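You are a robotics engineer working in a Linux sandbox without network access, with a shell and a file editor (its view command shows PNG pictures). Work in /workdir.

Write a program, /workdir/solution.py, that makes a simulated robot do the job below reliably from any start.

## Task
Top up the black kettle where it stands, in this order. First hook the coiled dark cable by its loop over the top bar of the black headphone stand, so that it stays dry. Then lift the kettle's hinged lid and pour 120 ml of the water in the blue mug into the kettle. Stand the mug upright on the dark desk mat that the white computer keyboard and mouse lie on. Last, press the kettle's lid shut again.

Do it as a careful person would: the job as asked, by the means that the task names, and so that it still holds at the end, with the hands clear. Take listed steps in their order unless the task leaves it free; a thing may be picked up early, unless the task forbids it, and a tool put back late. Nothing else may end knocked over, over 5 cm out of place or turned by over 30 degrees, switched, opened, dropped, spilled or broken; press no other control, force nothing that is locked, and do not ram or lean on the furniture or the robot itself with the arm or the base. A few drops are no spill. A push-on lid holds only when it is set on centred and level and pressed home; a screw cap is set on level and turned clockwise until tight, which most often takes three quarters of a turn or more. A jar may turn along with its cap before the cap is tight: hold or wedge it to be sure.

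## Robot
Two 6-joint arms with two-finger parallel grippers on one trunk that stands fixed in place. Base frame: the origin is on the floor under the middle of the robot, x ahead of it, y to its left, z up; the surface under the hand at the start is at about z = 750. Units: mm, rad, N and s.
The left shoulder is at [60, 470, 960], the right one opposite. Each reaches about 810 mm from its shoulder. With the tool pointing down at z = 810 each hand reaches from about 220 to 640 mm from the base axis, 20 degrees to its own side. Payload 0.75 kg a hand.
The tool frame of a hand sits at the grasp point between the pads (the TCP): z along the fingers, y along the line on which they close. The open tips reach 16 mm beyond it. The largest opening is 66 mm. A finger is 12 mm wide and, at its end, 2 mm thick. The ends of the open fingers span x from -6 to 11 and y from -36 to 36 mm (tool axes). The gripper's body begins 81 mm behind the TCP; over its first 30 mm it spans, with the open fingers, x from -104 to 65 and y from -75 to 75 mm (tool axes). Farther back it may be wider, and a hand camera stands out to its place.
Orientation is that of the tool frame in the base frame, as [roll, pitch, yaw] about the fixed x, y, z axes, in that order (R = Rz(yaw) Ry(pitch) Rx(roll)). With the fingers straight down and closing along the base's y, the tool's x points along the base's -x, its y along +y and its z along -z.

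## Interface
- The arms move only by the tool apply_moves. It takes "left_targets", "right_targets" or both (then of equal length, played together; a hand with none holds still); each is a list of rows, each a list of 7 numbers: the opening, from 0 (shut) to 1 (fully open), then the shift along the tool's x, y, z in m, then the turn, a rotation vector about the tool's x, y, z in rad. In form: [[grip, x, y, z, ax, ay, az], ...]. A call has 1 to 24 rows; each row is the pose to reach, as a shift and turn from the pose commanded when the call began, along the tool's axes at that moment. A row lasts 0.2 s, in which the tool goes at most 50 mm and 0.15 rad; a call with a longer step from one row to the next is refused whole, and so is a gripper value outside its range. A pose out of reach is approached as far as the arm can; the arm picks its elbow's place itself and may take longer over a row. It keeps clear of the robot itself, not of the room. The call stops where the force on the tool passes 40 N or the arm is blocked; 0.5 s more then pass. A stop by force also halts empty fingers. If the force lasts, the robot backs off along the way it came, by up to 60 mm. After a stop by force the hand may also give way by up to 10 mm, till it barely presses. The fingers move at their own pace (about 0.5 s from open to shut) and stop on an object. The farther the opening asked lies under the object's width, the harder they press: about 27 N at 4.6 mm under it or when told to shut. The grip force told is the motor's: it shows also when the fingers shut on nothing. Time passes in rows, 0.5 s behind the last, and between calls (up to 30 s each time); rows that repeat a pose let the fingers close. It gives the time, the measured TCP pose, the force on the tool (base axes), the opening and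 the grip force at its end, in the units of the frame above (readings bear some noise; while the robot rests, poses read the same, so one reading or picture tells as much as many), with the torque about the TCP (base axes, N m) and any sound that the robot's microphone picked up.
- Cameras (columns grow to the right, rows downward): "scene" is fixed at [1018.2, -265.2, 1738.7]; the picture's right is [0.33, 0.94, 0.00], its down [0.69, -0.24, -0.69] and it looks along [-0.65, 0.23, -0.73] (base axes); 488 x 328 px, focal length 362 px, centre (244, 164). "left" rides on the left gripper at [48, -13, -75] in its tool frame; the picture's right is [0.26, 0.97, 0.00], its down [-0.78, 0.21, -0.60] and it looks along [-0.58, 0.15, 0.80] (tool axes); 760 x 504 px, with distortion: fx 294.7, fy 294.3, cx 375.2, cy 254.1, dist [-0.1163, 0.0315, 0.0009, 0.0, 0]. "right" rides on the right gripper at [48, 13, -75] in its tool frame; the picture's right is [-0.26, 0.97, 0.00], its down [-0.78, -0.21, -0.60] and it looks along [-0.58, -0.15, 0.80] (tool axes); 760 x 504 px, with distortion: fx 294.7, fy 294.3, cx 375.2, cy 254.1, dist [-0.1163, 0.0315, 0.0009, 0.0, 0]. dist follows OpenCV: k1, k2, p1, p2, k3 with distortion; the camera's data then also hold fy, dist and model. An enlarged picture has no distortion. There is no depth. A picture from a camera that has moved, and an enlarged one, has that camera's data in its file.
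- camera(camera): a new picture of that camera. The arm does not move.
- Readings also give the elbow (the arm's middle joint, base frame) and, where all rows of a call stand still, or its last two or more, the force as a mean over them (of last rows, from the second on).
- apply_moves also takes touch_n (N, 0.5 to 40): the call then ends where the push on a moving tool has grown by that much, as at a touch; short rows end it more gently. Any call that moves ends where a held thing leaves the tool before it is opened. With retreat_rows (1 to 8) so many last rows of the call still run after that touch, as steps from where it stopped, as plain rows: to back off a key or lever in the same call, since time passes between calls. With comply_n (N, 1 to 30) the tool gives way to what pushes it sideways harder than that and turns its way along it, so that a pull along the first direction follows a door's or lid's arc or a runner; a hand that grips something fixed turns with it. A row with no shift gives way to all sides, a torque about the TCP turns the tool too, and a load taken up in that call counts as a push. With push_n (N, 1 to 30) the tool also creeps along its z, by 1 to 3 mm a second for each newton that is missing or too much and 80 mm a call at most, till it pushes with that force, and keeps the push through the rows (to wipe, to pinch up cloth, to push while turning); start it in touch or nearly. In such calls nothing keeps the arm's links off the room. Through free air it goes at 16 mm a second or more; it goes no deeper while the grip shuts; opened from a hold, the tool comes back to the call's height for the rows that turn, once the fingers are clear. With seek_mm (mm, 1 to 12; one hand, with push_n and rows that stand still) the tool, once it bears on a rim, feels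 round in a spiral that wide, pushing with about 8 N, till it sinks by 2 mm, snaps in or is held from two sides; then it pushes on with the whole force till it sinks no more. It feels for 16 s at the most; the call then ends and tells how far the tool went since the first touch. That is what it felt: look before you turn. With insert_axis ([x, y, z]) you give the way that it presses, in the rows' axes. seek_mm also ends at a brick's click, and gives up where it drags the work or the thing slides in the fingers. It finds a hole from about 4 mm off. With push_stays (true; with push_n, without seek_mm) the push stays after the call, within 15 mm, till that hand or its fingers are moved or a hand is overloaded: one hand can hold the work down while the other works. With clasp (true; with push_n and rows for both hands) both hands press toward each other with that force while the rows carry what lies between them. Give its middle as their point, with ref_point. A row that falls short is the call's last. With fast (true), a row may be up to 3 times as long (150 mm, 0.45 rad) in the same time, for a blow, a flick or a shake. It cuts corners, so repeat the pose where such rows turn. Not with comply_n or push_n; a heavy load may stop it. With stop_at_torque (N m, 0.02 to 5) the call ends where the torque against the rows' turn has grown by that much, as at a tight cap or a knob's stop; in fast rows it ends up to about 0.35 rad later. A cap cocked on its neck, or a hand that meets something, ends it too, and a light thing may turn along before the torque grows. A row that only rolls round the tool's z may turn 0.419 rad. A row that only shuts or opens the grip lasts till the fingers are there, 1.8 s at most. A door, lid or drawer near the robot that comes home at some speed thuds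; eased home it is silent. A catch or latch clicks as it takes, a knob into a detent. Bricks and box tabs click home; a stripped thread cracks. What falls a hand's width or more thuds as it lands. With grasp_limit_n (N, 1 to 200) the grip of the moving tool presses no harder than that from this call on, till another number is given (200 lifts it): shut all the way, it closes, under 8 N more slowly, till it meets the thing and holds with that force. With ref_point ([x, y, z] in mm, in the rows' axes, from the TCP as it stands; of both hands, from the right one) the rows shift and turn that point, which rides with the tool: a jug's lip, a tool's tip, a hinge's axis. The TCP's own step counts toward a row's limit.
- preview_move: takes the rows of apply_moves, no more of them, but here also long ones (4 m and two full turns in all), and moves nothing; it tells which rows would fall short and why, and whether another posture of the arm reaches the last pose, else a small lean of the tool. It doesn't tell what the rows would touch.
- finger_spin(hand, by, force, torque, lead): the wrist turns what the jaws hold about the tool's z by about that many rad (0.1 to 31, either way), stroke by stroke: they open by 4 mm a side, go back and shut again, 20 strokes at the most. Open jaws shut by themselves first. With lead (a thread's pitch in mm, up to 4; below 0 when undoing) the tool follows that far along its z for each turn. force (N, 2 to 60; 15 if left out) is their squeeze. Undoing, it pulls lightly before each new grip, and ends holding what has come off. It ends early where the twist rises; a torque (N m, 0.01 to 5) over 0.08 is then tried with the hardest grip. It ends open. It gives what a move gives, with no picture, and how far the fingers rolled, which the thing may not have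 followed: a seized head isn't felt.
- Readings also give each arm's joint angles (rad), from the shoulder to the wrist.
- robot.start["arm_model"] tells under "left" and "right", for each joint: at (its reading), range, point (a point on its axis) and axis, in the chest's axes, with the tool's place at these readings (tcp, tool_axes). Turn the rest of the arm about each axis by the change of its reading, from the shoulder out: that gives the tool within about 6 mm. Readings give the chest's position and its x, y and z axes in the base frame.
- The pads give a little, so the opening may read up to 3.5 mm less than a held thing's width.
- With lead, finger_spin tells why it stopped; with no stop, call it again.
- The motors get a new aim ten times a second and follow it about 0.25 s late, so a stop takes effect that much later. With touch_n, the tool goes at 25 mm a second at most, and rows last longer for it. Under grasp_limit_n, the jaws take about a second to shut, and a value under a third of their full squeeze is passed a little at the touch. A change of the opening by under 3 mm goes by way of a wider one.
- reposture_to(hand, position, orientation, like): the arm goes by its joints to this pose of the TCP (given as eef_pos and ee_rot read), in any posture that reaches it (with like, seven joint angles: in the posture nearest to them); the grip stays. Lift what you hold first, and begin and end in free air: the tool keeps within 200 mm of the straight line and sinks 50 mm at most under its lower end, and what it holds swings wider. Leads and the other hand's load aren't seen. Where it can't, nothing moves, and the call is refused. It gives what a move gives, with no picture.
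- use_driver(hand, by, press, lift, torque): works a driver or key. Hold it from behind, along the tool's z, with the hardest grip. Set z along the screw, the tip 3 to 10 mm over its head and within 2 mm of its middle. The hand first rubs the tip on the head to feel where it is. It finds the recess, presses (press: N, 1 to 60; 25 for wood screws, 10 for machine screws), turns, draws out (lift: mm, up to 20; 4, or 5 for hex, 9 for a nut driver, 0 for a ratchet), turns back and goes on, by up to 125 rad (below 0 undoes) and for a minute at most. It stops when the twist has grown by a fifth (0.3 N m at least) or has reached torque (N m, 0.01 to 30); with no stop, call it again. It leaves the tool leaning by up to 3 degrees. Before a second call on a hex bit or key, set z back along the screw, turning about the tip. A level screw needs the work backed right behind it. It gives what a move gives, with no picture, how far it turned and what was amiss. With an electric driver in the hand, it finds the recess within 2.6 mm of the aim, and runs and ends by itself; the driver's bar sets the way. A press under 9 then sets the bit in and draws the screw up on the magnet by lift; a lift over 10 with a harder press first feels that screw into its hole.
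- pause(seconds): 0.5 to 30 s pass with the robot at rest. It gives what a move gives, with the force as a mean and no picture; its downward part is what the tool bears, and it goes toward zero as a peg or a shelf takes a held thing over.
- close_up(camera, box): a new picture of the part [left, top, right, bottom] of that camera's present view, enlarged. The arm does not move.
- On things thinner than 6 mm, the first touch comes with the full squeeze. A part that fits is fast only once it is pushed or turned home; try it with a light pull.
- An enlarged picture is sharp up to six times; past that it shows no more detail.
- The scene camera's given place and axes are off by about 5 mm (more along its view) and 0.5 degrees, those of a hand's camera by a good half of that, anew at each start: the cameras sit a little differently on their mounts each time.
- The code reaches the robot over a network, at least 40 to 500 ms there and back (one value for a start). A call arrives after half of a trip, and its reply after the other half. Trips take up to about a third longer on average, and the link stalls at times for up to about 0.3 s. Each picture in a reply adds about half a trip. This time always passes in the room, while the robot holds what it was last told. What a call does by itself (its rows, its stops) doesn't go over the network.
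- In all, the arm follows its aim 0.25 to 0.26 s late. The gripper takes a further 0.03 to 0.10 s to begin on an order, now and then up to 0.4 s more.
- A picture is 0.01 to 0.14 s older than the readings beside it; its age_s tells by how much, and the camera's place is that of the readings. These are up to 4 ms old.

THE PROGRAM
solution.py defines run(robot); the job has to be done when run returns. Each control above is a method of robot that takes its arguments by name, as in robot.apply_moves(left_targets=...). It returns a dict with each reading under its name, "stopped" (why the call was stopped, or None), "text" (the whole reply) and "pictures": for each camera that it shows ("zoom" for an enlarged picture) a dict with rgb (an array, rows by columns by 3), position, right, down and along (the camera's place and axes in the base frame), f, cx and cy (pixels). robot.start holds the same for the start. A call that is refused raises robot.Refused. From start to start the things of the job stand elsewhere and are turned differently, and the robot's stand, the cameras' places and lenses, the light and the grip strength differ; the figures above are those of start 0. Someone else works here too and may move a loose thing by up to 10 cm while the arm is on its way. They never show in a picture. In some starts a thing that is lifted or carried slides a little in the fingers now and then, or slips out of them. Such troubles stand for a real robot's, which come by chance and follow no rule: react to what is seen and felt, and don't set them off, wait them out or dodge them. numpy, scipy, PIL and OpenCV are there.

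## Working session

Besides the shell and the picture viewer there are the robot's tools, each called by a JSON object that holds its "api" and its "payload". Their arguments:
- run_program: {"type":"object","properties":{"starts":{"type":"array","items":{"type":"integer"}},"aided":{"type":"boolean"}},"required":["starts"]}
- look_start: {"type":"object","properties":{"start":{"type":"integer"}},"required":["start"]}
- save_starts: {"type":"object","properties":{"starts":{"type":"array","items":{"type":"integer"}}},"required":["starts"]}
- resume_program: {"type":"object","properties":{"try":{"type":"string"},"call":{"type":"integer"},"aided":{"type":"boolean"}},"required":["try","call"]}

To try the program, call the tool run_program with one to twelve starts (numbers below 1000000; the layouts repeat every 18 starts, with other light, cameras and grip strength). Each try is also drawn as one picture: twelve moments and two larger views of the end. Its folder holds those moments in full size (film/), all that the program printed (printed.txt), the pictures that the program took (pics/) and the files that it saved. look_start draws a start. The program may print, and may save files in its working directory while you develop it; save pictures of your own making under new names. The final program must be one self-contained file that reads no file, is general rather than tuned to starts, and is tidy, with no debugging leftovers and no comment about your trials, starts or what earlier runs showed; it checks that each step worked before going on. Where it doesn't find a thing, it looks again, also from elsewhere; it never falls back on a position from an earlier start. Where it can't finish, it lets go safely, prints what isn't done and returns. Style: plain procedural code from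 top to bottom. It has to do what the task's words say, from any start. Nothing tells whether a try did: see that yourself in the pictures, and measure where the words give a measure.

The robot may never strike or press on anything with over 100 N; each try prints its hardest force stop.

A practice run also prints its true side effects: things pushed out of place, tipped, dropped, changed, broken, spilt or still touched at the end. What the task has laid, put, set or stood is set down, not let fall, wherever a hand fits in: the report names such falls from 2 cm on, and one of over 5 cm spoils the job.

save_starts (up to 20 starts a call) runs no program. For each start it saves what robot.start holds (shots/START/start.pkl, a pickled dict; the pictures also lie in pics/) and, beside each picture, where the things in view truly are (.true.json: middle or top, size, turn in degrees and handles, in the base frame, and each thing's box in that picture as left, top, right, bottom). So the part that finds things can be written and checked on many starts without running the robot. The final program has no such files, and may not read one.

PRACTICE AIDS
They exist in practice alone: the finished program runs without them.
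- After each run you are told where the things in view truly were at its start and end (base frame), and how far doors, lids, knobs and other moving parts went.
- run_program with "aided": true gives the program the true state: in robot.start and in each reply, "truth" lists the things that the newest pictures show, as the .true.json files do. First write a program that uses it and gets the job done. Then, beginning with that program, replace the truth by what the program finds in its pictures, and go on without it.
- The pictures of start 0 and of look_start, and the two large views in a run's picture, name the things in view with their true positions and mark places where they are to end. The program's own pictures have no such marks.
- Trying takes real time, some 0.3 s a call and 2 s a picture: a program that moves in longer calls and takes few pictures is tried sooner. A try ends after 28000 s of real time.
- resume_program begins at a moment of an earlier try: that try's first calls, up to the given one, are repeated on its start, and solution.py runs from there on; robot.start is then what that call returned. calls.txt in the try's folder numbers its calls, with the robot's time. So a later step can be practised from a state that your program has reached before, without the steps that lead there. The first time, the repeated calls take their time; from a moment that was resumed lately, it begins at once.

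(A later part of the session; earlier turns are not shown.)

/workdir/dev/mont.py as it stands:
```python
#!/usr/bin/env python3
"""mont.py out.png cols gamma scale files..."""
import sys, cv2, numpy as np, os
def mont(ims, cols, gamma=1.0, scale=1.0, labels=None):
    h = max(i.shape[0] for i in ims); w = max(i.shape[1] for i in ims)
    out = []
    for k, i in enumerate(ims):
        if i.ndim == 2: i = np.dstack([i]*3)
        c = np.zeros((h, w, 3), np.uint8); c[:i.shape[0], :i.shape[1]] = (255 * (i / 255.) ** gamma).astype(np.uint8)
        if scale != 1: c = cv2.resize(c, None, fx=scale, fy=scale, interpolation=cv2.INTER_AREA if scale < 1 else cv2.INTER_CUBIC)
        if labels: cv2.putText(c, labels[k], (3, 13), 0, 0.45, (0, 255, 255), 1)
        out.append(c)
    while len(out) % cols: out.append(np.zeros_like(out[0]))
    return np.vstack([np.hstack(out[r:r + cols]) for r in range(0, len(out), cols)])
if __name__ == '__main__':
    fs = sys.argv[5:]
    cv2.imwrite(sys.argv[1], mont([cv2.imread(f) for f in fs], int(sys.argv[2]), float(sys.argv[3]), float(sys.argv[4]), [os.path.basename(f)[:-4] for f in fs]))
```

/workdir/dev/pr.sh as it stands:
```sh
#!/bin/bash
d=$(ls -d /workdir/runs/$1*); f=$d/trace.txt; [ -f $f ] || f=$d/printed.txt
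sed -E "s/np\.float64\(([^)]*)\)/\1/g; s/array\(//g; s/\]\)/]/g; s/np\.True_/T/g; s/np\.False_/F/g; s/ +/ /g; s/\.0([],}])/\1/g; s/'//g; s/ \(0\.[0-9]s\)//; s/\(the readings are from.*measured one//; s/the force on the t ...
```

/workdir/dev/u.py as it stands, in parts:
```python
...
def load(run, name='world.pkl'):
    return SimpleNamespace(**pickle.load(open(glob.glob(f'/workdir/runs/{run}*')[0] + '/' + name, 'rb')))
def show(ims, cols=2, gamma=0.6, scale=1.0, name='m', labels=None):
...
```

```bash
cd /workdir/dev; sed -i 's|^d=.*; f=$d/trace|d=/workdir/runs/$1; [ -d $d ] \|\| d=$(ls -d /workdir/runs/$1* \| head -1); f=$d/trace|' pr.sh
python3 - <<'E'
import re
for f in ('u.py','sh.py','tl.py'):
    s=open(f).read()
    s=s.replace("glob.glob(f'/workdir/runs/{run}*')[0]","sorted(glob.glob(f'/workdir/runs/{run}*'))[0]")
    open(f,'w').write(s)
E
./pr.sh 023_start1 | sed -n '/== hang_cable/,/== top_up/p' | grep -v "CHECK"| cut -c1-140; cat tl.py; python3 tl.py 023_start1 "headphone stand"
```

```text
== hang_cable
 [42] plan_cable right -> [-0.47 -0.47 -0.74] (6.9s)
 [43] travel right -> True
 [44] confirm cable -> (T 0.6 [277.7 -269.  -127.1] 749.9 {[267 -280 757] -126 t0})
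 [45] glide 10 right -> ([1.19 -0.27 0.5 ] F [3.7 1.6 5.7] w 38.2)
 [46] confirm cable -> (T 0.67 [278.8 -269.6 -131.0] 749.7 {[267 -280 757] -126 t0})
 [47] glide 10 right -> ([0.26 -0.08 0.49] F [3.9 2.2 9.5] w 38.0)
 [48] grip 0 right -> 11.2
 [49] glide 12 right -> ([-0.17 -0.99 -0.88] F [-2.4 0.6 -11] w 11.2)
 [50] seat_cable right -> (True 0.45 [7.48 29.4  19.0] [-0.65 -0.  -0.76] {[273 -292 827] -113 t1})
 [54] travel 30 right -> True
 [55] seat_cable right -> (True 0.38 [8.01 29.3 18.6] [-0.63 -0.02 -0.78] {[410 -371 1021] 166 t77})
 [55] confirm stand -> (F 0.22 [431.4 -474.8  94.3] 750 {top: [432 -458 1020] -176})
 [56] search stand -> (False 0 {top: [432 -458 1020] -176})
 [59] travel 20 right -> True
 [60] watch 321.5 right -> True
 [60] search stand -> ([432.9 -472.5 85.0] 0.42 {top: [432 -458 1020] -176})
 [61] seat_cable right -> (True 0.39 [9.69 29.4 18.2] [-0.64 -0.03 -0.76] {[275 -385 1161] 81 t43})
 [63] travel 30 right -> True
 [64] seat_cable right -> (True 0.33 [9.76 29.6 18.9] [-0.63 -0.05 -0.78] {[433 -368 1024] 164 t81})
 [64] confirm stand -> (F 0.01 [432.9 -472.5 85.0] 750 {top: [432 -458 1020] -176})
 [65] search stand -> (False 0 {top: [432 -458 1020] -176})
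 [67] travel 20 right -> True
 [68] watch 321.5 right -> True
 [68] search stand -> ([430.9 -474.6 94.3] 0.44 {top: [432 -458 1020] -176})
 [69] seat_cable right -> (True 0.45 [10.2 29.4 18.0] [-0.63 -0.07 -0.78] {[356 -305 1156] 68 t24})
 [71] travel 30 right -> True
 [72] seat_cable right -> (True 0.42 [11.5 29.7 16.3 ] [-0.64 -0.09 -0.76] {[414 -369 1023] 150 t72})
 [72] confirm stand -> (T 0.31 [431.9  -475.9  94.2] 749.6 {top: [432 -458 1020] -176})
 [73] glide 8 right -> ([0.45 0.25 0.72] F [9.3 12.3 -6.6] w 10.2)
 [74] seat_cable right -> (True 0.46 [11.4 30.2 15.5] [-0.6  -0.11 -0.8 ] {[419 -386 1018] 150 t74})
 [74] confirm stand -> (T 0.36 [431.5  -474.0 92.9] 749.5 {top: [432 -458 1020] -176})
 [75] glide 8 right -> ([0.05 0.05 0.7 ] F [9.2 9.3 -7.7] w 10.2)
 [76] grip 19.0 right -> 19.2
 [77] glide 8 right -> ([0.  0.38 -0.02] F [-6 -10.3 4] w 19.0)
 [78] travel 45 right -> True
 [79] watch 130 right -> True
 [79] confirm stand -> (T 0.36 [431.4 -473.1 93.7] 750.6 {top: [428 -447 1020] -168})
 [79] hanging_support -> 0.47826233626276765
 [80] travel right -> True
== open_lid
 [80] swings 0.0 1.3962634015954636 left -> (-inf False)
 [80] swings 0.0 1.3962634015954636 right -> (-0.14 [180. -24. 6.])
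 [81] travel left -> True
 [82] travel right -> True
 [83] confirm kettle -> (T 0.7 [420.4 -93.0 -91.1] 751.6 {[420 -121 848] -90 t0})
 [84] glide 10 right -> ([-0.91 1.01 -0.79] F [1.5 0.2 6.5] w 47.7)
 [85] confirm kettle -> (T 0.71 [420.2 -93.3  -91.9] 751.8 {[420 -121 848] -90 t0})
 [86] glide 10 right -> ([0.19 0.94 1.88] F [3.5 1.7 6.4] w 47.7)
 [87] grip 0 right -> 21.4
 [90] glide 8 right -> ([1.64 -0.11 -2.67] F [3.3 2.8 3.9] w 21.6)
 [91] grip 48.0 right -> 48.6
 [92] glide 10 right -> ([1.61 0.06 -1.71] F [16.9 3.2 -3] w 48.6)
 [93] travel 45 right -> True
 [94] watch 150 right -> True
 [94] fit_kettle -> (True 0.61 [420.4 -96.1 -90.6] 81.9 {[420 -144 1006] now: 82})
 [96] travel right -> True
== top_up
"""tl.py run name : changes of a thing's truth"""
from u import *
L = pickle.load(open(glob.glob(f'/workdir/runs/{sys.argv[1]}*')[0] + '/log.pkl', 'rb')); last = None
for k, e in enumerate(L):
    for t in e[2].get('truth', []):
        if t['name'] == sys.argv[2]:
            now = (t.get('centre') or t.get('top'), t.get('yaw'), t.get('tilt'), t.get('now'))
            if now != last: print(k, e[0], e[2].get('time'), now, 'prev seen', seen if last else None)
            last = now; seen = k
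0 start 0.0 ([432.0, -458.0, 1020.0], -176.0, None, None) prev seen None
28 apply_moves 58.2 ([433.0, -467.0, 890.0], -176.0, 0, None) prev seen 28
29 camera None ([432.0, -458.0, 1020.0], -176.0, None, None) prev seen 28
29 camera None ([433.0, -467.0, 890.0], -176.0, 0, None) prev seen 29
30 apply_moves 64.5 ([432.0, -458.0, 1020.0], -176.0, None, None) prev seen 29
30 apply_moves 64.5 ([433.0, -467.0, 890.0], -176.0, 0, None) prev seen 30
31 camera None ([432.0, -458.0, 1020.0], -176.0, None, None) prev seen 30
31 camera None ([433.0, -467.0, 890.0], -176.0, 0, None) prev seen 31
32 apply_moves 71.4 ([432.0, -458.0, 1020.0], -176.0, None, None) prev seen 31
35 apply_moves 78.5 ([433.0, -467.0, 890.0], -176.0, 0, None) prev seen 35
36 camera None ([432.0, -458.0, 1020.0], -176.0, None, None) prev seen 35
36 camera None ([433.0, -467.0, 890.0], -176.0, 0, None) prev seen 36
37 apply_moves 84.1 ([432.0, -458.0, 1020.0], -176.0, None, None) prev seen 36
37 apply_moves 84.1 ([433.0, -467.0, 890.0], -176.0, 0, None) prev seen 37
38 apply_moves 88.9 ([432.0, -458.0, 1020.0], -176.0, None, None) prev seen 37
38 apply_moves 88.9 ([433.0, -467.0, 890.0], -176.0, 0, None) prev seen 38
39 camera None ([432.0, -458.0, 1020.0], -176.0, None, None) prev seen 38
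39 camera None ([433.0, -467.0, 890.0], -176.0, 0, None) prev seen 39
40 apply_moves 94.9 ([432.0, -458.0, 1020.0], -176.0, None, None) prev seen 39
40 apply_moves 94.9 ([433.0, -467.0, 890.0], -176.0, 0, None) prev seen 40
41 camera None ([432.0, -458.0, 1020.0], -176.0, None, None) prev seen 40
41 camera None ([433.0, -467.0, 890.0], -176.0, 0, None) prev seen 41
42 apply_moves 99.4 ([432.0, -458.0, 1020.0], -176.0, None, None) prev seen 41
43 apply_moves 125.1 ([433.0, -467.0, 890.0], -176.0, 0, None) prev seen 43
44 camera None ([432.0, -458.0, 1020.0], -176.0, None, None) prev seen 43
44 camera None ([433.0, -467.0, 890.0], -176.0, 0, None) prev seen 44
45 apply_moves 128.0 ([432.0, -458.0, 1020.0], -176.0, None, None) prev seen 44
45 apply_moves 128.0 ([433.0, -467.0, 890.0], -176.0, 0, None) prev seen 45
46 camera None ([432.0, -458.0, 1020.0], -176.0, None, None) prev seen 45
46 camera None ([433.0, -467.0, 890.0], -176.0, 0, None) prev seen 46
47 apply_moves 130.6 ([432.0, -458.0, 1020.0], -176.0, None, None) prev seen 46
47 apply_moves 130.6 ([433.0, -467.0, 890.0], -176.0, 0, None) prev seen 47
48 apply_moves 132.2 ([432.0, -458.0, 1020.0], -176.0, None, None) prev seen 47
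48 apply_moves 132.2 ([433.0, -467.0, 890.0], -176.0, 0, None) prev seen 48
49 apply_moves 135.1 ([432.0, -458.0, 1020.0], -176.0, None, None) prev seen 48
49 apply_moves 135.1 ([433.0, -467.0, 890.0], -176.0, 0, None) prev seen 49
50 camera None ([432.0, -458.0, 1020.0], -176.0, None, None) prev seen 49
50 camera None ([433.0, -467.0, 890.0], -176.0, 0, None) prev seen 50
51 apply_moves 140.2 ([432.0, -458.0, 1020.0], -176.0, None, None) prev seen 50
51 apply_moves 140.2 ([433.0, -467.0, 890.0], -176.0, 0, None) prev seen 51
52 apply_moves 144.4 ([432.0, -458.0, 1020.0], -176.0, None, None) prev seen 51
52 apply_moves 144.4 ([433.0, -467.0, 890.0], -176.0, 0, None) prev seen 52
53 apply_moves 148.6 ([432.0, -458.0, 1020.0], -176.0, None, None) prev seen 52
53 apply_moves 148.6 ([433.0, -467.0, 890.0], -176.0, 0, None) prev seen 53
54 apply_moves 152.9 ([432.0, -458.0, 1020.0], -176.0, None, None) prev seen 53
54 apply_moves 152.9 ([433.0, -467.0, 890.0], -176.0, 0, None) prev seen 54
55 camera None ([432.0, -458.0, 1020.0], -176.0, None, None) prev seen 54
55 camera None ([433.0, -467.0, 890.0], -176.0, 0, None) prev seen 55
56 camera None ([432.0, -458.0, 1020.0], -176.0, None, None) prev seen 55
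56 camera None ([433.0, -467.0, 890.0], -176.0, 0, None) prev seen 56
57 apply_moves 158.2 ([432.0, -458.0, 1020.0], -176.0, None, None) prev seen 56
57 apply_moves 158.2 ([433.0, -467.0, 890.0], -176.0, 0, None) prev seen 57
58 apply_moves 162.4 ([432.0, -458.0, 1020.0], -176.0, None, None) prev seen 57
58 apply_moves 162.4 ([433.0, -467.0, 890.0], -176.0, 0, None) prev seen 58
59 apply_moves 166.7 ([432.0, -458.0, 1020.0], -176.0, None, None) prev seen 58
59 apply_moves 166.7 ([433.0, -467.0, 890.0], -176.0, 0, None) prev seen 59
60 camera None ([432.0, -458.0, 1020.0], -176.0, None, None) prev seen 59
60 camera None ([433.0, -467.0, 890.0], -176.0, 0, None) prev seen 60
61 camera None ([432.0, -458.0, 1020.0], -176.0, None, None) prev seen 60
61 camera None ([433.0, -467.0, 890.0], -176.0, 0, None) prev seen 61
62 apply_moves 172.3 ([432.0, -458.0, 1020.0], -176.0, None, None) prev seen 61
62 apply_moves 172.3 ([433.0, -467.0, 890.0], -176.0, 0, None) prev seen 62
63 apply_moves 176.4 ([432.0, -458.0, 1020.0], -176.0, None, None) prev seen 62
63 apply_moves 176.4 ([433.0, -467.0, 890.0], -176.0, 0, None) prev seen 63
64 camera None ([432.0, -458.0, 1020.0], -176.0, None, None) prev seen 63
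64 camera None ([433.0, -467.0, 890.0], -176.0, 0, None) prev seen 64
65 camera None ([432.0, -458.0, 1020.0], -176.0, None, None) prev seen 64
65 camera None ([433.0, -467.0, 890.0], -176.0, 0, None) prev seen 65
66 apply_moves 182.4 ([432.0, -458.0, 1020.0], -176.0, None, None) prev seen 65
66 apply_moves 182.4 ([433.0, -467.0, 890.0], -176.0, 0, None) prev seen 66
67 apply_moves 187.5 ([432.0, -458.0, 1020.0], -176.0, None, None) prev seen 66
67 apply_moves 187.5 ([433.0, -467.0, 890.0], -176.0, 0, None) prev seen 67
68 camera None ([432.0, -458.0, 1020.0], -176.0, None, None) prev seen 67
68 camera None ([433.0, -467.0, 890.0], -176.0, 0, None) prev seen 68
69 camera None ([432.0, -458.0, 1020.0], -176.0, None, None) prev seen 68
69 camera None ([433.0, -467.0, 890.0], -176.0, 0, None) prev seen 69
70 apply_moves 192.5 ([432.0, -458.0, 1020.0], -176.0, None, None) prev seen 69
70 apply_moves 192.5 ([433.0, -467.0, 890.0], -176.0, 0, None) prev seen 70
71 apply_moves 195.8 ([432.0, -458.0, 1020.0], -176.0, None, None) prev seen 70
71 apply_moves 195.8 ([433.0, -467.0, 890.0], -176.0, 0, None) prev seen 71
72 camera None ([432.0, -458.0, 1020.0], -176.0, None, None) prev seen 71
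72 camera None ([433.0, -467.0, 890.0], -176.0, 0, None) prev seen 72
73 apply_moves 198.4 ([432.0, -458.0, 1020.0], -176.0, None, None) prev seen 72
73 apply_moves 198.4 ([433.0, -467.0, 890.0], -176.0, 0, None) prev seen 73
74 camera None ([432.0, -458.0, 1020.0], -176.0, None, None) prev seen 73
74 camera None ([433.0, -467.0, 890.0], -176.0, 0, None) prev seen 74
75 apply_moves 202.3 ([432.0, -458.0, 1020.0], -176.0, None, None) prev seen 74
75 apply_moves 202.3 ([433.0, -467.0, 890.0], -176.0, 0, None) prev seen 75
76 apply_moves 204.2 ([433.0, -456.0, 1020.0], -177.0, None, None) prev seen 75
76 apply_moves 204.2 ([433.0, -465.0, 890.0], -177.0, 0, None) prev seen 76
77 apply_moves 207.6 ([428.0, -447.0, 1020.0], -168.0, None, None) prev seen 76
77 apply_moves 207.6 ([430.0, -455.0, 890.0], -168.0, 0, None) prev seen 77
78 apply_moves 209.3 ([428.0, -447.0, 1020.0], -168.0, None, None) prev seen 77
78 apply_moves 209.3 ([430.0, -455.0, 890.0], -168.0, 0, None) prev seen 78
79 camera None ([428.0, -447.0, 1020.0], -168.0, None, None) prev seen 78
79 camera None ([430.0, -455.0, 890.0], -168.0, 0, None) prev seen 79
80 apply_moves 215.8 ([428.0, -447.0, 1020.0], -168.0, None, None) prev seen 79
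82 apply_moves 220.8 ([430.0, -455.0, 890.0], -168.0, 0, None) prev seen 82
83 camera None ([428.0, -447.0, 1020.0], -168.0, None, None) prev seen 82
83 camera None ([430.0, -455.0, 890.0], -168.0, 0, None) prev seen 83
84 apply_moves 223.7 ([428.0, -447.0, 1020.0], -168.0, None, None) prev seen 83
84 apply_moves 223.7 ([430.0, -455.0, 890.0], -168.0, 0, None) prev seen 84
85 camera None ([428.0, -447.0, 1020.0], -168.0, None, None) prev seen 84
85 camera None ([430.0, -455.0, 890.0], -168.0, 0, None) prev seen 85
86 apply_moves 226.3 ([428.0, -447.0, 1020.0], -168.0, None, None) prev seen 85
88 apply_moves 234.0 ([430.0, -455.0, 890.0], -168.0, 0, None) prev seen 88
89 apply_moves 238.3 ([428.0, -447.0, 1020.0], -168.0, None, None) prev seen 88
89 apply_moves 238.3 ([430.0, -455.0, 890.0], -168.0, 0, None) prev seen 89
90 apply_moves 242.6 ([428.0, -447.0, 1020.0], -168.0, None, None) prev seen 89
90 apply_moves 242.6 ([430.0, -455.0, 890.0], -168.0, 0, None) prev seen 90
91 apply_moves 244.2 ([428.0, -447.0, 1020.0], -168.0, None, None) prev seen 90
91 apply_moves 244.2 ([430.0, -455.0, 890.0], -168.0, 0, None) prev seen 91
92 apply_moves 246.6 ([428.0, -447.0, 1020.0], -168.0, None, None) prev seen 91
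92 apply_moves 246.6 ([430.0, -455.0, 890.0], -168.0, 0, None) prev seen 92
93 apply_moves 251.9 ([428.0, -447.0, 1020.0], -168.0, None, None) prev seen 92
93 apply_moves 251.9 ([430.0, -455.0, 890.0], -168.0, 0, None) prev seen 93
94 camera None ([428.0, -447.0, 1020.0], -168.0, None, None) prev seen 93
94 camera None ([430.0, -455.0, 890.0], -168.0, 0, None) prev seen 94
95 apply_moves 258.1 ([428.0, -447.0, 1020.0], -168.0, None, None) prev seen 94
```

```bash
cd /workdir/dev; wc -l p[0-9]_*.py; cat p1_arm.py
```

```text
  249 p1_arm.py
  276 p2_calib.py
  414 p3_things.py
  162 p4_plan.py
  114 p5_look.py
  150 p6_cable.py
  114 p7_lid.py
  325 p8_mug.py
   32 p9_run.py
 1836 total
"""Hook the cable on the stand, open the kettle, pour 120 ml, stand the mug on the mat, shut the lid.

The arms are first calibrated against the scene camera on the pattern of the desk. The things are
found by fitting their outlines to the pictures, and every move is planned clear of them.
Units: mm, rad, ml. Poses are 4 x 4 matrices; most functions take whole arrays of them.
"""
from itertools import product
from types import SimpleNamespace

import cv2
import numpy as np
from scipy import ndimage
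from scipy.spatial.transform import Rotation

HANDS = ("left", "right")
X, Y, Z = np.eye(3)
DEG = np.pi / 180
DESK = 750.0


# ---------------------------------------------------------------- geometry

def unit(v):
    return v / np.maximum(np.linalg.norm(v, axis=-1, keepdims=True), 1e-9)


def heading(angle):
    return np.stack([np.cos(angle), np.sin(angle), np.zeros_like(angle)], -1)


def wrap(angle):
    return (angle + np.pi) % (2 * np.pi) - np.pi


def turn(axis, angle):
    """Pose that turns about an axis through the origin."""
    k = np.cross(np.eye(3), np.asarray(axis)[..., None, :])
    angle = np.asarray(angle, float)[..., None, None]
    rotation = np.eye(3) + np.sin(angle) * k + (1 - np.cos(angle)) * (k @ k)
    out = np.zeros(rotation.shape[:-2] + (4, 4))
    out[..., :3, :3], out[..., 3, 3] = rotation, 1
    return out


def shift(x, y=None, z=None):
    """Pose that shifts by a vector, or by three parts."""
    v = np.asarray(x, float) if y is None else np.stack(np.broadcast_arrays(x, y, z), -1)
    out = np.tile(np.eye(4), v.shape[:-1] + (1, 1))
    out[..., :3, 3] = v
    return out


def twist(x):
    """Pose from a rotation vector and a shift."""
    return shift(x[3:]) @ turn(unit(x[:3]), np.linalg.norm(x[:3]))


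def inverse(pose):
    out = np.array(pose)
    out[..., :3, :3] = np.swapaxes(pose[..., :3, :3], -1, -2)
    out[..., :3, 3:] = -out[..., :3, :3] @ pose[..., :3, 3:]
    return out


def placed(pose, points):
    return points @ np.swapaxes(pose[..., :3, :3], -1, -2) + pose[..., None, :3, 3]


def gap(a, b):
    """Distance and angle between poses."""
    cosine = ((a[..., :3, :3] * b[..., :3, :3]).sum((-1, -2)) - 1) / 2
    return np.linalg.norm(a[..., :3, 3] - b[..., :3, 3], axis=-1), np.arccos(np.clip(cosine, -1, 1))


def between(a, b, count):
    """Poses along the straight way from a to b."""
    s = np.linspace(0, 1, count)
    spin = Rotation.from_matrix(a[:3, :3].T @ b[:3, :3]).as_rotvec()
    return shift(np.outer(s, b[:3, 3] - a[:3, 3])) @ a @ turn(unit(spin), s * np.linalg.norm(spin))


def least_squares(errors, start, spread, outlier, rounds=5):
    """Robust Gauss-Newton fit that keeps the unknowns within about `spread` of zero."""
    x, spread = np.array(start, float), np.asarray(spread, float)
    for _ in range(rounds):
        e = errors(x)
        slope = np.column_stack([errors(x + 1e-3 * step) - e for step in np.diag(spread)]) * 1e3
        weighted = slope.T / (1 + (e / outlier) ** 2)
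        x -= spread * np.linalg.solve(weighted @ slope + np.eye(len(x)), weighted @ e + x / spread)
    return x


# ---------------------------------------------------------------- arms

JOINTS = [0, 1, 3, 4, 5, 6]
PLAY = np.array([0.22, 0.95, 0.45, 0.18, 0.2, 0.32]) * DEG   # half the lag that friction leaves in a joint
DROOP = np.array([0, 0.2, 0.09, 0.7, 0.5, 0]) * DEG          # sag for each N m of the arm's own weight
FULL_OPEN = 66.0


def make_arm(start, hand):
    model = start["arm_model"][hand]
    points, ranges = np.array(model["point"]), np.array(model["range"])[JOINTS]
    upper = points[3] - points[1]
    outward = np.cross(model["axis"][1], Z)
    return SimpleNamespace(
        hand=hand, side=np.sign(model["axis"][0][2]), low=ranges[:, 0], high=ranges[:, 1],
        shoulder=np.round(start["chest position"]) + points[1], upper=np.linalg.norm(upper),
        crank=np.arctan2(upper @ outward, upper[2]) - model["at"][1],
        fore=np.linalg.norm(points[5] - points[3]), reach=np.linalg.norm(model["tcp"] - points[5]),
        offsets=np.zeros(6), mount=np.eye(4), order=None, lean=np.zeros(6), bias=np.zeros(6),
        opening=FULL_OPEN, load=None)


def links(arm, q):
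    """Frames at the shoulder, the elbow and the wrist, and the tool's pose."""
    q = np.moveaxis(q, -1, 0)
    shoulder = shift(arm.shoulder) @ turn(Z, arm.side * q[0]) @ turn(Y, q[1] + arm.crank)
    elbow = shoulder @ shift(0, 0, arm.upper) @ turn(Y, q[2] - arm.crank)
    wrist = elbow @ shift(0, 0, arm.fore) @ turn(Z, arm.side * q[3]) @ turn(Y, q[4])
    return shoulder, elbow, wrist, wrist @ shift(0, 0, arm.reach) @ turn(Z, arm.side * q[5])


def tool_at(arm, q):
    return links(arm, q)[3]


def joints_for(arm, pose):
    """Joint angles for tool poses, and how far each keeps from any limit (below 0: out of reach)."""
    wrist = pose[..., :3, 3] - arm.reach * pose[..., :3, 2] - arm.shoulder
    swing = np.arctan2(wrist[..., 1], wrist[..., 0])
    out = np.hypot(wrist[..., 0], wrist[..., 1])
    cosine = ((wrist ** 2).sum(-1) - arm.upper ** 2 - arm.fore ** 2) / (2 * arm.upper * arm.fore)
    bend = np.arccos(np.clip(cosine, -1, 1))
    rise = np.arctan2(out, wrist[..., 2]) - np.arctan2(arm.fore * np.sin(bend), arm.upper + arm.fore * np.cos(bend))
    r = inverse(turn(Z, swing) @ turn(Y, rise + bend)) @ pose
    q = np.stack([arm.side * swing, rise - arm.crank, bend + arm.crank,
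                  arm.side * np.arctan2(r[..., 1, 2], r[..., 0, 2]), np.arccos(np.clip(r[..., 2, 2], -1, 1)),
                  arm.side * np.arctan2(r[..., 2, 1], -r[..., 2, 0])], -1)
    return q, joint_room(arm, q)


def joint_room(arm, q):
    """Least angle left to a joint's end, to a stretched elbow or to a straight wrist."""
    ends = np.minimum(q - arm.low, arm.high - q).min(-1) - 4 * DEG
    return np.minimum.reduce([ends, (q[..., 2] - arm.crank - 40 * DEG) / 1.2, q[..., 4] - 14 * DEG,
                              100 * DEG - np.abs(q[..., 0])])


def droop(arm, q):
    shoulder, elbow, wrist, _ = links(arm, q)
    s, e, w = (frame[..., :3, 3] / 1000 for frame in (shoulder, elbow, wrist))
    hand = w + 0.07 * wrist[..., :3, 2]
    at_wrist = np.cross(hand - w, -8.8 * Z)
    at_elbow = np.cross(hand - e, -8.8 * Z) + np.cross((w - e) / 2, -6.9 * Z)
    at_shoulder = at_elbow + np.cross(e - s, -19.6 * Z)
    pairs = [(at_shoulder, Z), (at_shoulder, shoulder[..., :3, 1]), (at_elbow, shoulder[..., :3, 1]),
             (at_wrist, arm.side * elbow[..., :3, 2]), (at_wrist, wrist[..., :3, 1]), (at_wrist, wrist[..., :3, 2])]
    return DROOP * np.stack([(torque * axis).sum(-1) for torque, axis in pairs], -1)


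def note(w, reply):
    """Keeps the newest readings."""
    for arm in w.arms.values():
        if arm.hand + "_eef_pos" not in reply:
            continue
        arm.read = shift(reply[arm.hand + "_eef_pos"])
        arm.read[:3, :3] = Rotation.from_euler("xyz", reply[arm.hand + "_ee_rot"]).as_matrix()
        arm.motors = np.array(reply[arm.hand + "_joint angles"])[JOINTS]
        arm.width = reply[arm.hand + "_width"]
    return reply


def joints_now(arm):
    return arm.motors + arm.offsets


def true_tool(arm, motors, read, offsets):
    return tool_at(arm, motors + offsets) @ inverse(tool_at(arm, motors)) @ read


def tool_now(arm):
    return true_tool(arm, arm.motors, arm.read, arm.offsets)


def anchor(w, arm):
    """Orders the arm to where it is, so that the pose that rows count from is known."""
    arm.order = arm.motors - droop(arm, arm.motors) - arm.bias
    arm.lean = np.zeros(6)
    pose = tool_at(arm, arm.order)
    note(w, w.robot.reposture_to(hand=arm.hand, position=pose[:3, 3].tolist(),
                                 orientation=Rotation.from_matrix(pose[:3, :3]).as_euler("xyz").tolist(),
                                 like=np.insert(arm.order, 2, 0).tolist()))


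def send(w, arm, orders, **options):
    """Plays motor angles as rows; tells why they were stopped, if they were."""
    way = [arm.order]
    for q in orders:
        poses = tool_at(arm, np.linspace(way[-1], q, 9))
        far, turned = gap(poses[:-1], poses[1:])
        way.extend(np.linspace(way[-1], q, int(8 * max(far.max() / 46, turned.max() / 0.14)) + 2)[1:])
    for first in range(1, len(way), 24):
        steps = inverse(tool_at(arm, arm.order)) @ tool_at(arm, np.array(way[first:first + 24]))
        rows = np.column_stack([np.full(len(steps), arm.opening / FULL_OPEN), steps[:, :3, 3] / 1000,
                                Rotation.from_matrix(steps[:, :3, :3]).as_rotvec()])
        reply = note(w, w.robot.apply_moves(**{arm.hand + "_targets": rows.tolist()}, **options))
        arm.order = way[first + len(steps) - 1]
        if reply["stopped"]:
            anchor(w, arm)
            return reply["stopped"]
    return None


def play(w, arm, path, **options):
    """Goes to one joint goal a row, leading each joint by its friction and sag."""
    goals, orders = np.vstack([joints_now(arm), path]) - arm.offsets, []
    for before, goal in zip(goals, goals[1:]):
        arm.lean = np.clip(arm.lean + (goal - before) / (0.15 * DEG), -1, 1)
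        orders.append(goal - droop(arm, goal) - arm.bias + PLAY * arm.lean)
    return send(w, arm, orders, **options)


def follow(w, arm, path, pace=30.0, learn=True, **options):
    """Follows a dense joint path at up to `pace` mm a row; in free air it learns from where it comes to rest."""
    path = np.vstack([joints_now(arm), path])
    poses = tool_at(arm, path)
    far, turned = gap(poses[:-1], poses[1:])
    length = np.r_[0, np.cumsum(np.maximum.reduce([far, 250 * turned, 200 * np.abs(np.diff(path, axis=0)).max(1)]))]
    calls = int(length[-1] / (pace * 13)) + 1
    count = max(3, int(1.6 * length[-1] / calls / pace) + 1)
    progress = (1 - np.cos(np.pi * np.arange(1, count + 1) / count)) / 2
    for call in range(calls):
        goals = np.column_stack([np.interp((call + progress) * length[-1] / calls, length, column) for column in path.T])
        stopped = play(w, arm, goals, **options)
        if stopped:
            return stopped
        if learn:
            arm.bias += 0.7 * (joints_now(arm) - goals[-1]) * (np.abs(arm.lean) > 0.9)
    return None


def grip(w, arm, opening, **options):
    """Moves the fingers alone and gives the width that they reach."""
    arm.opening = opening
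    send(w, arm, [arm.order] * 3, **options)
    return arm.width
```

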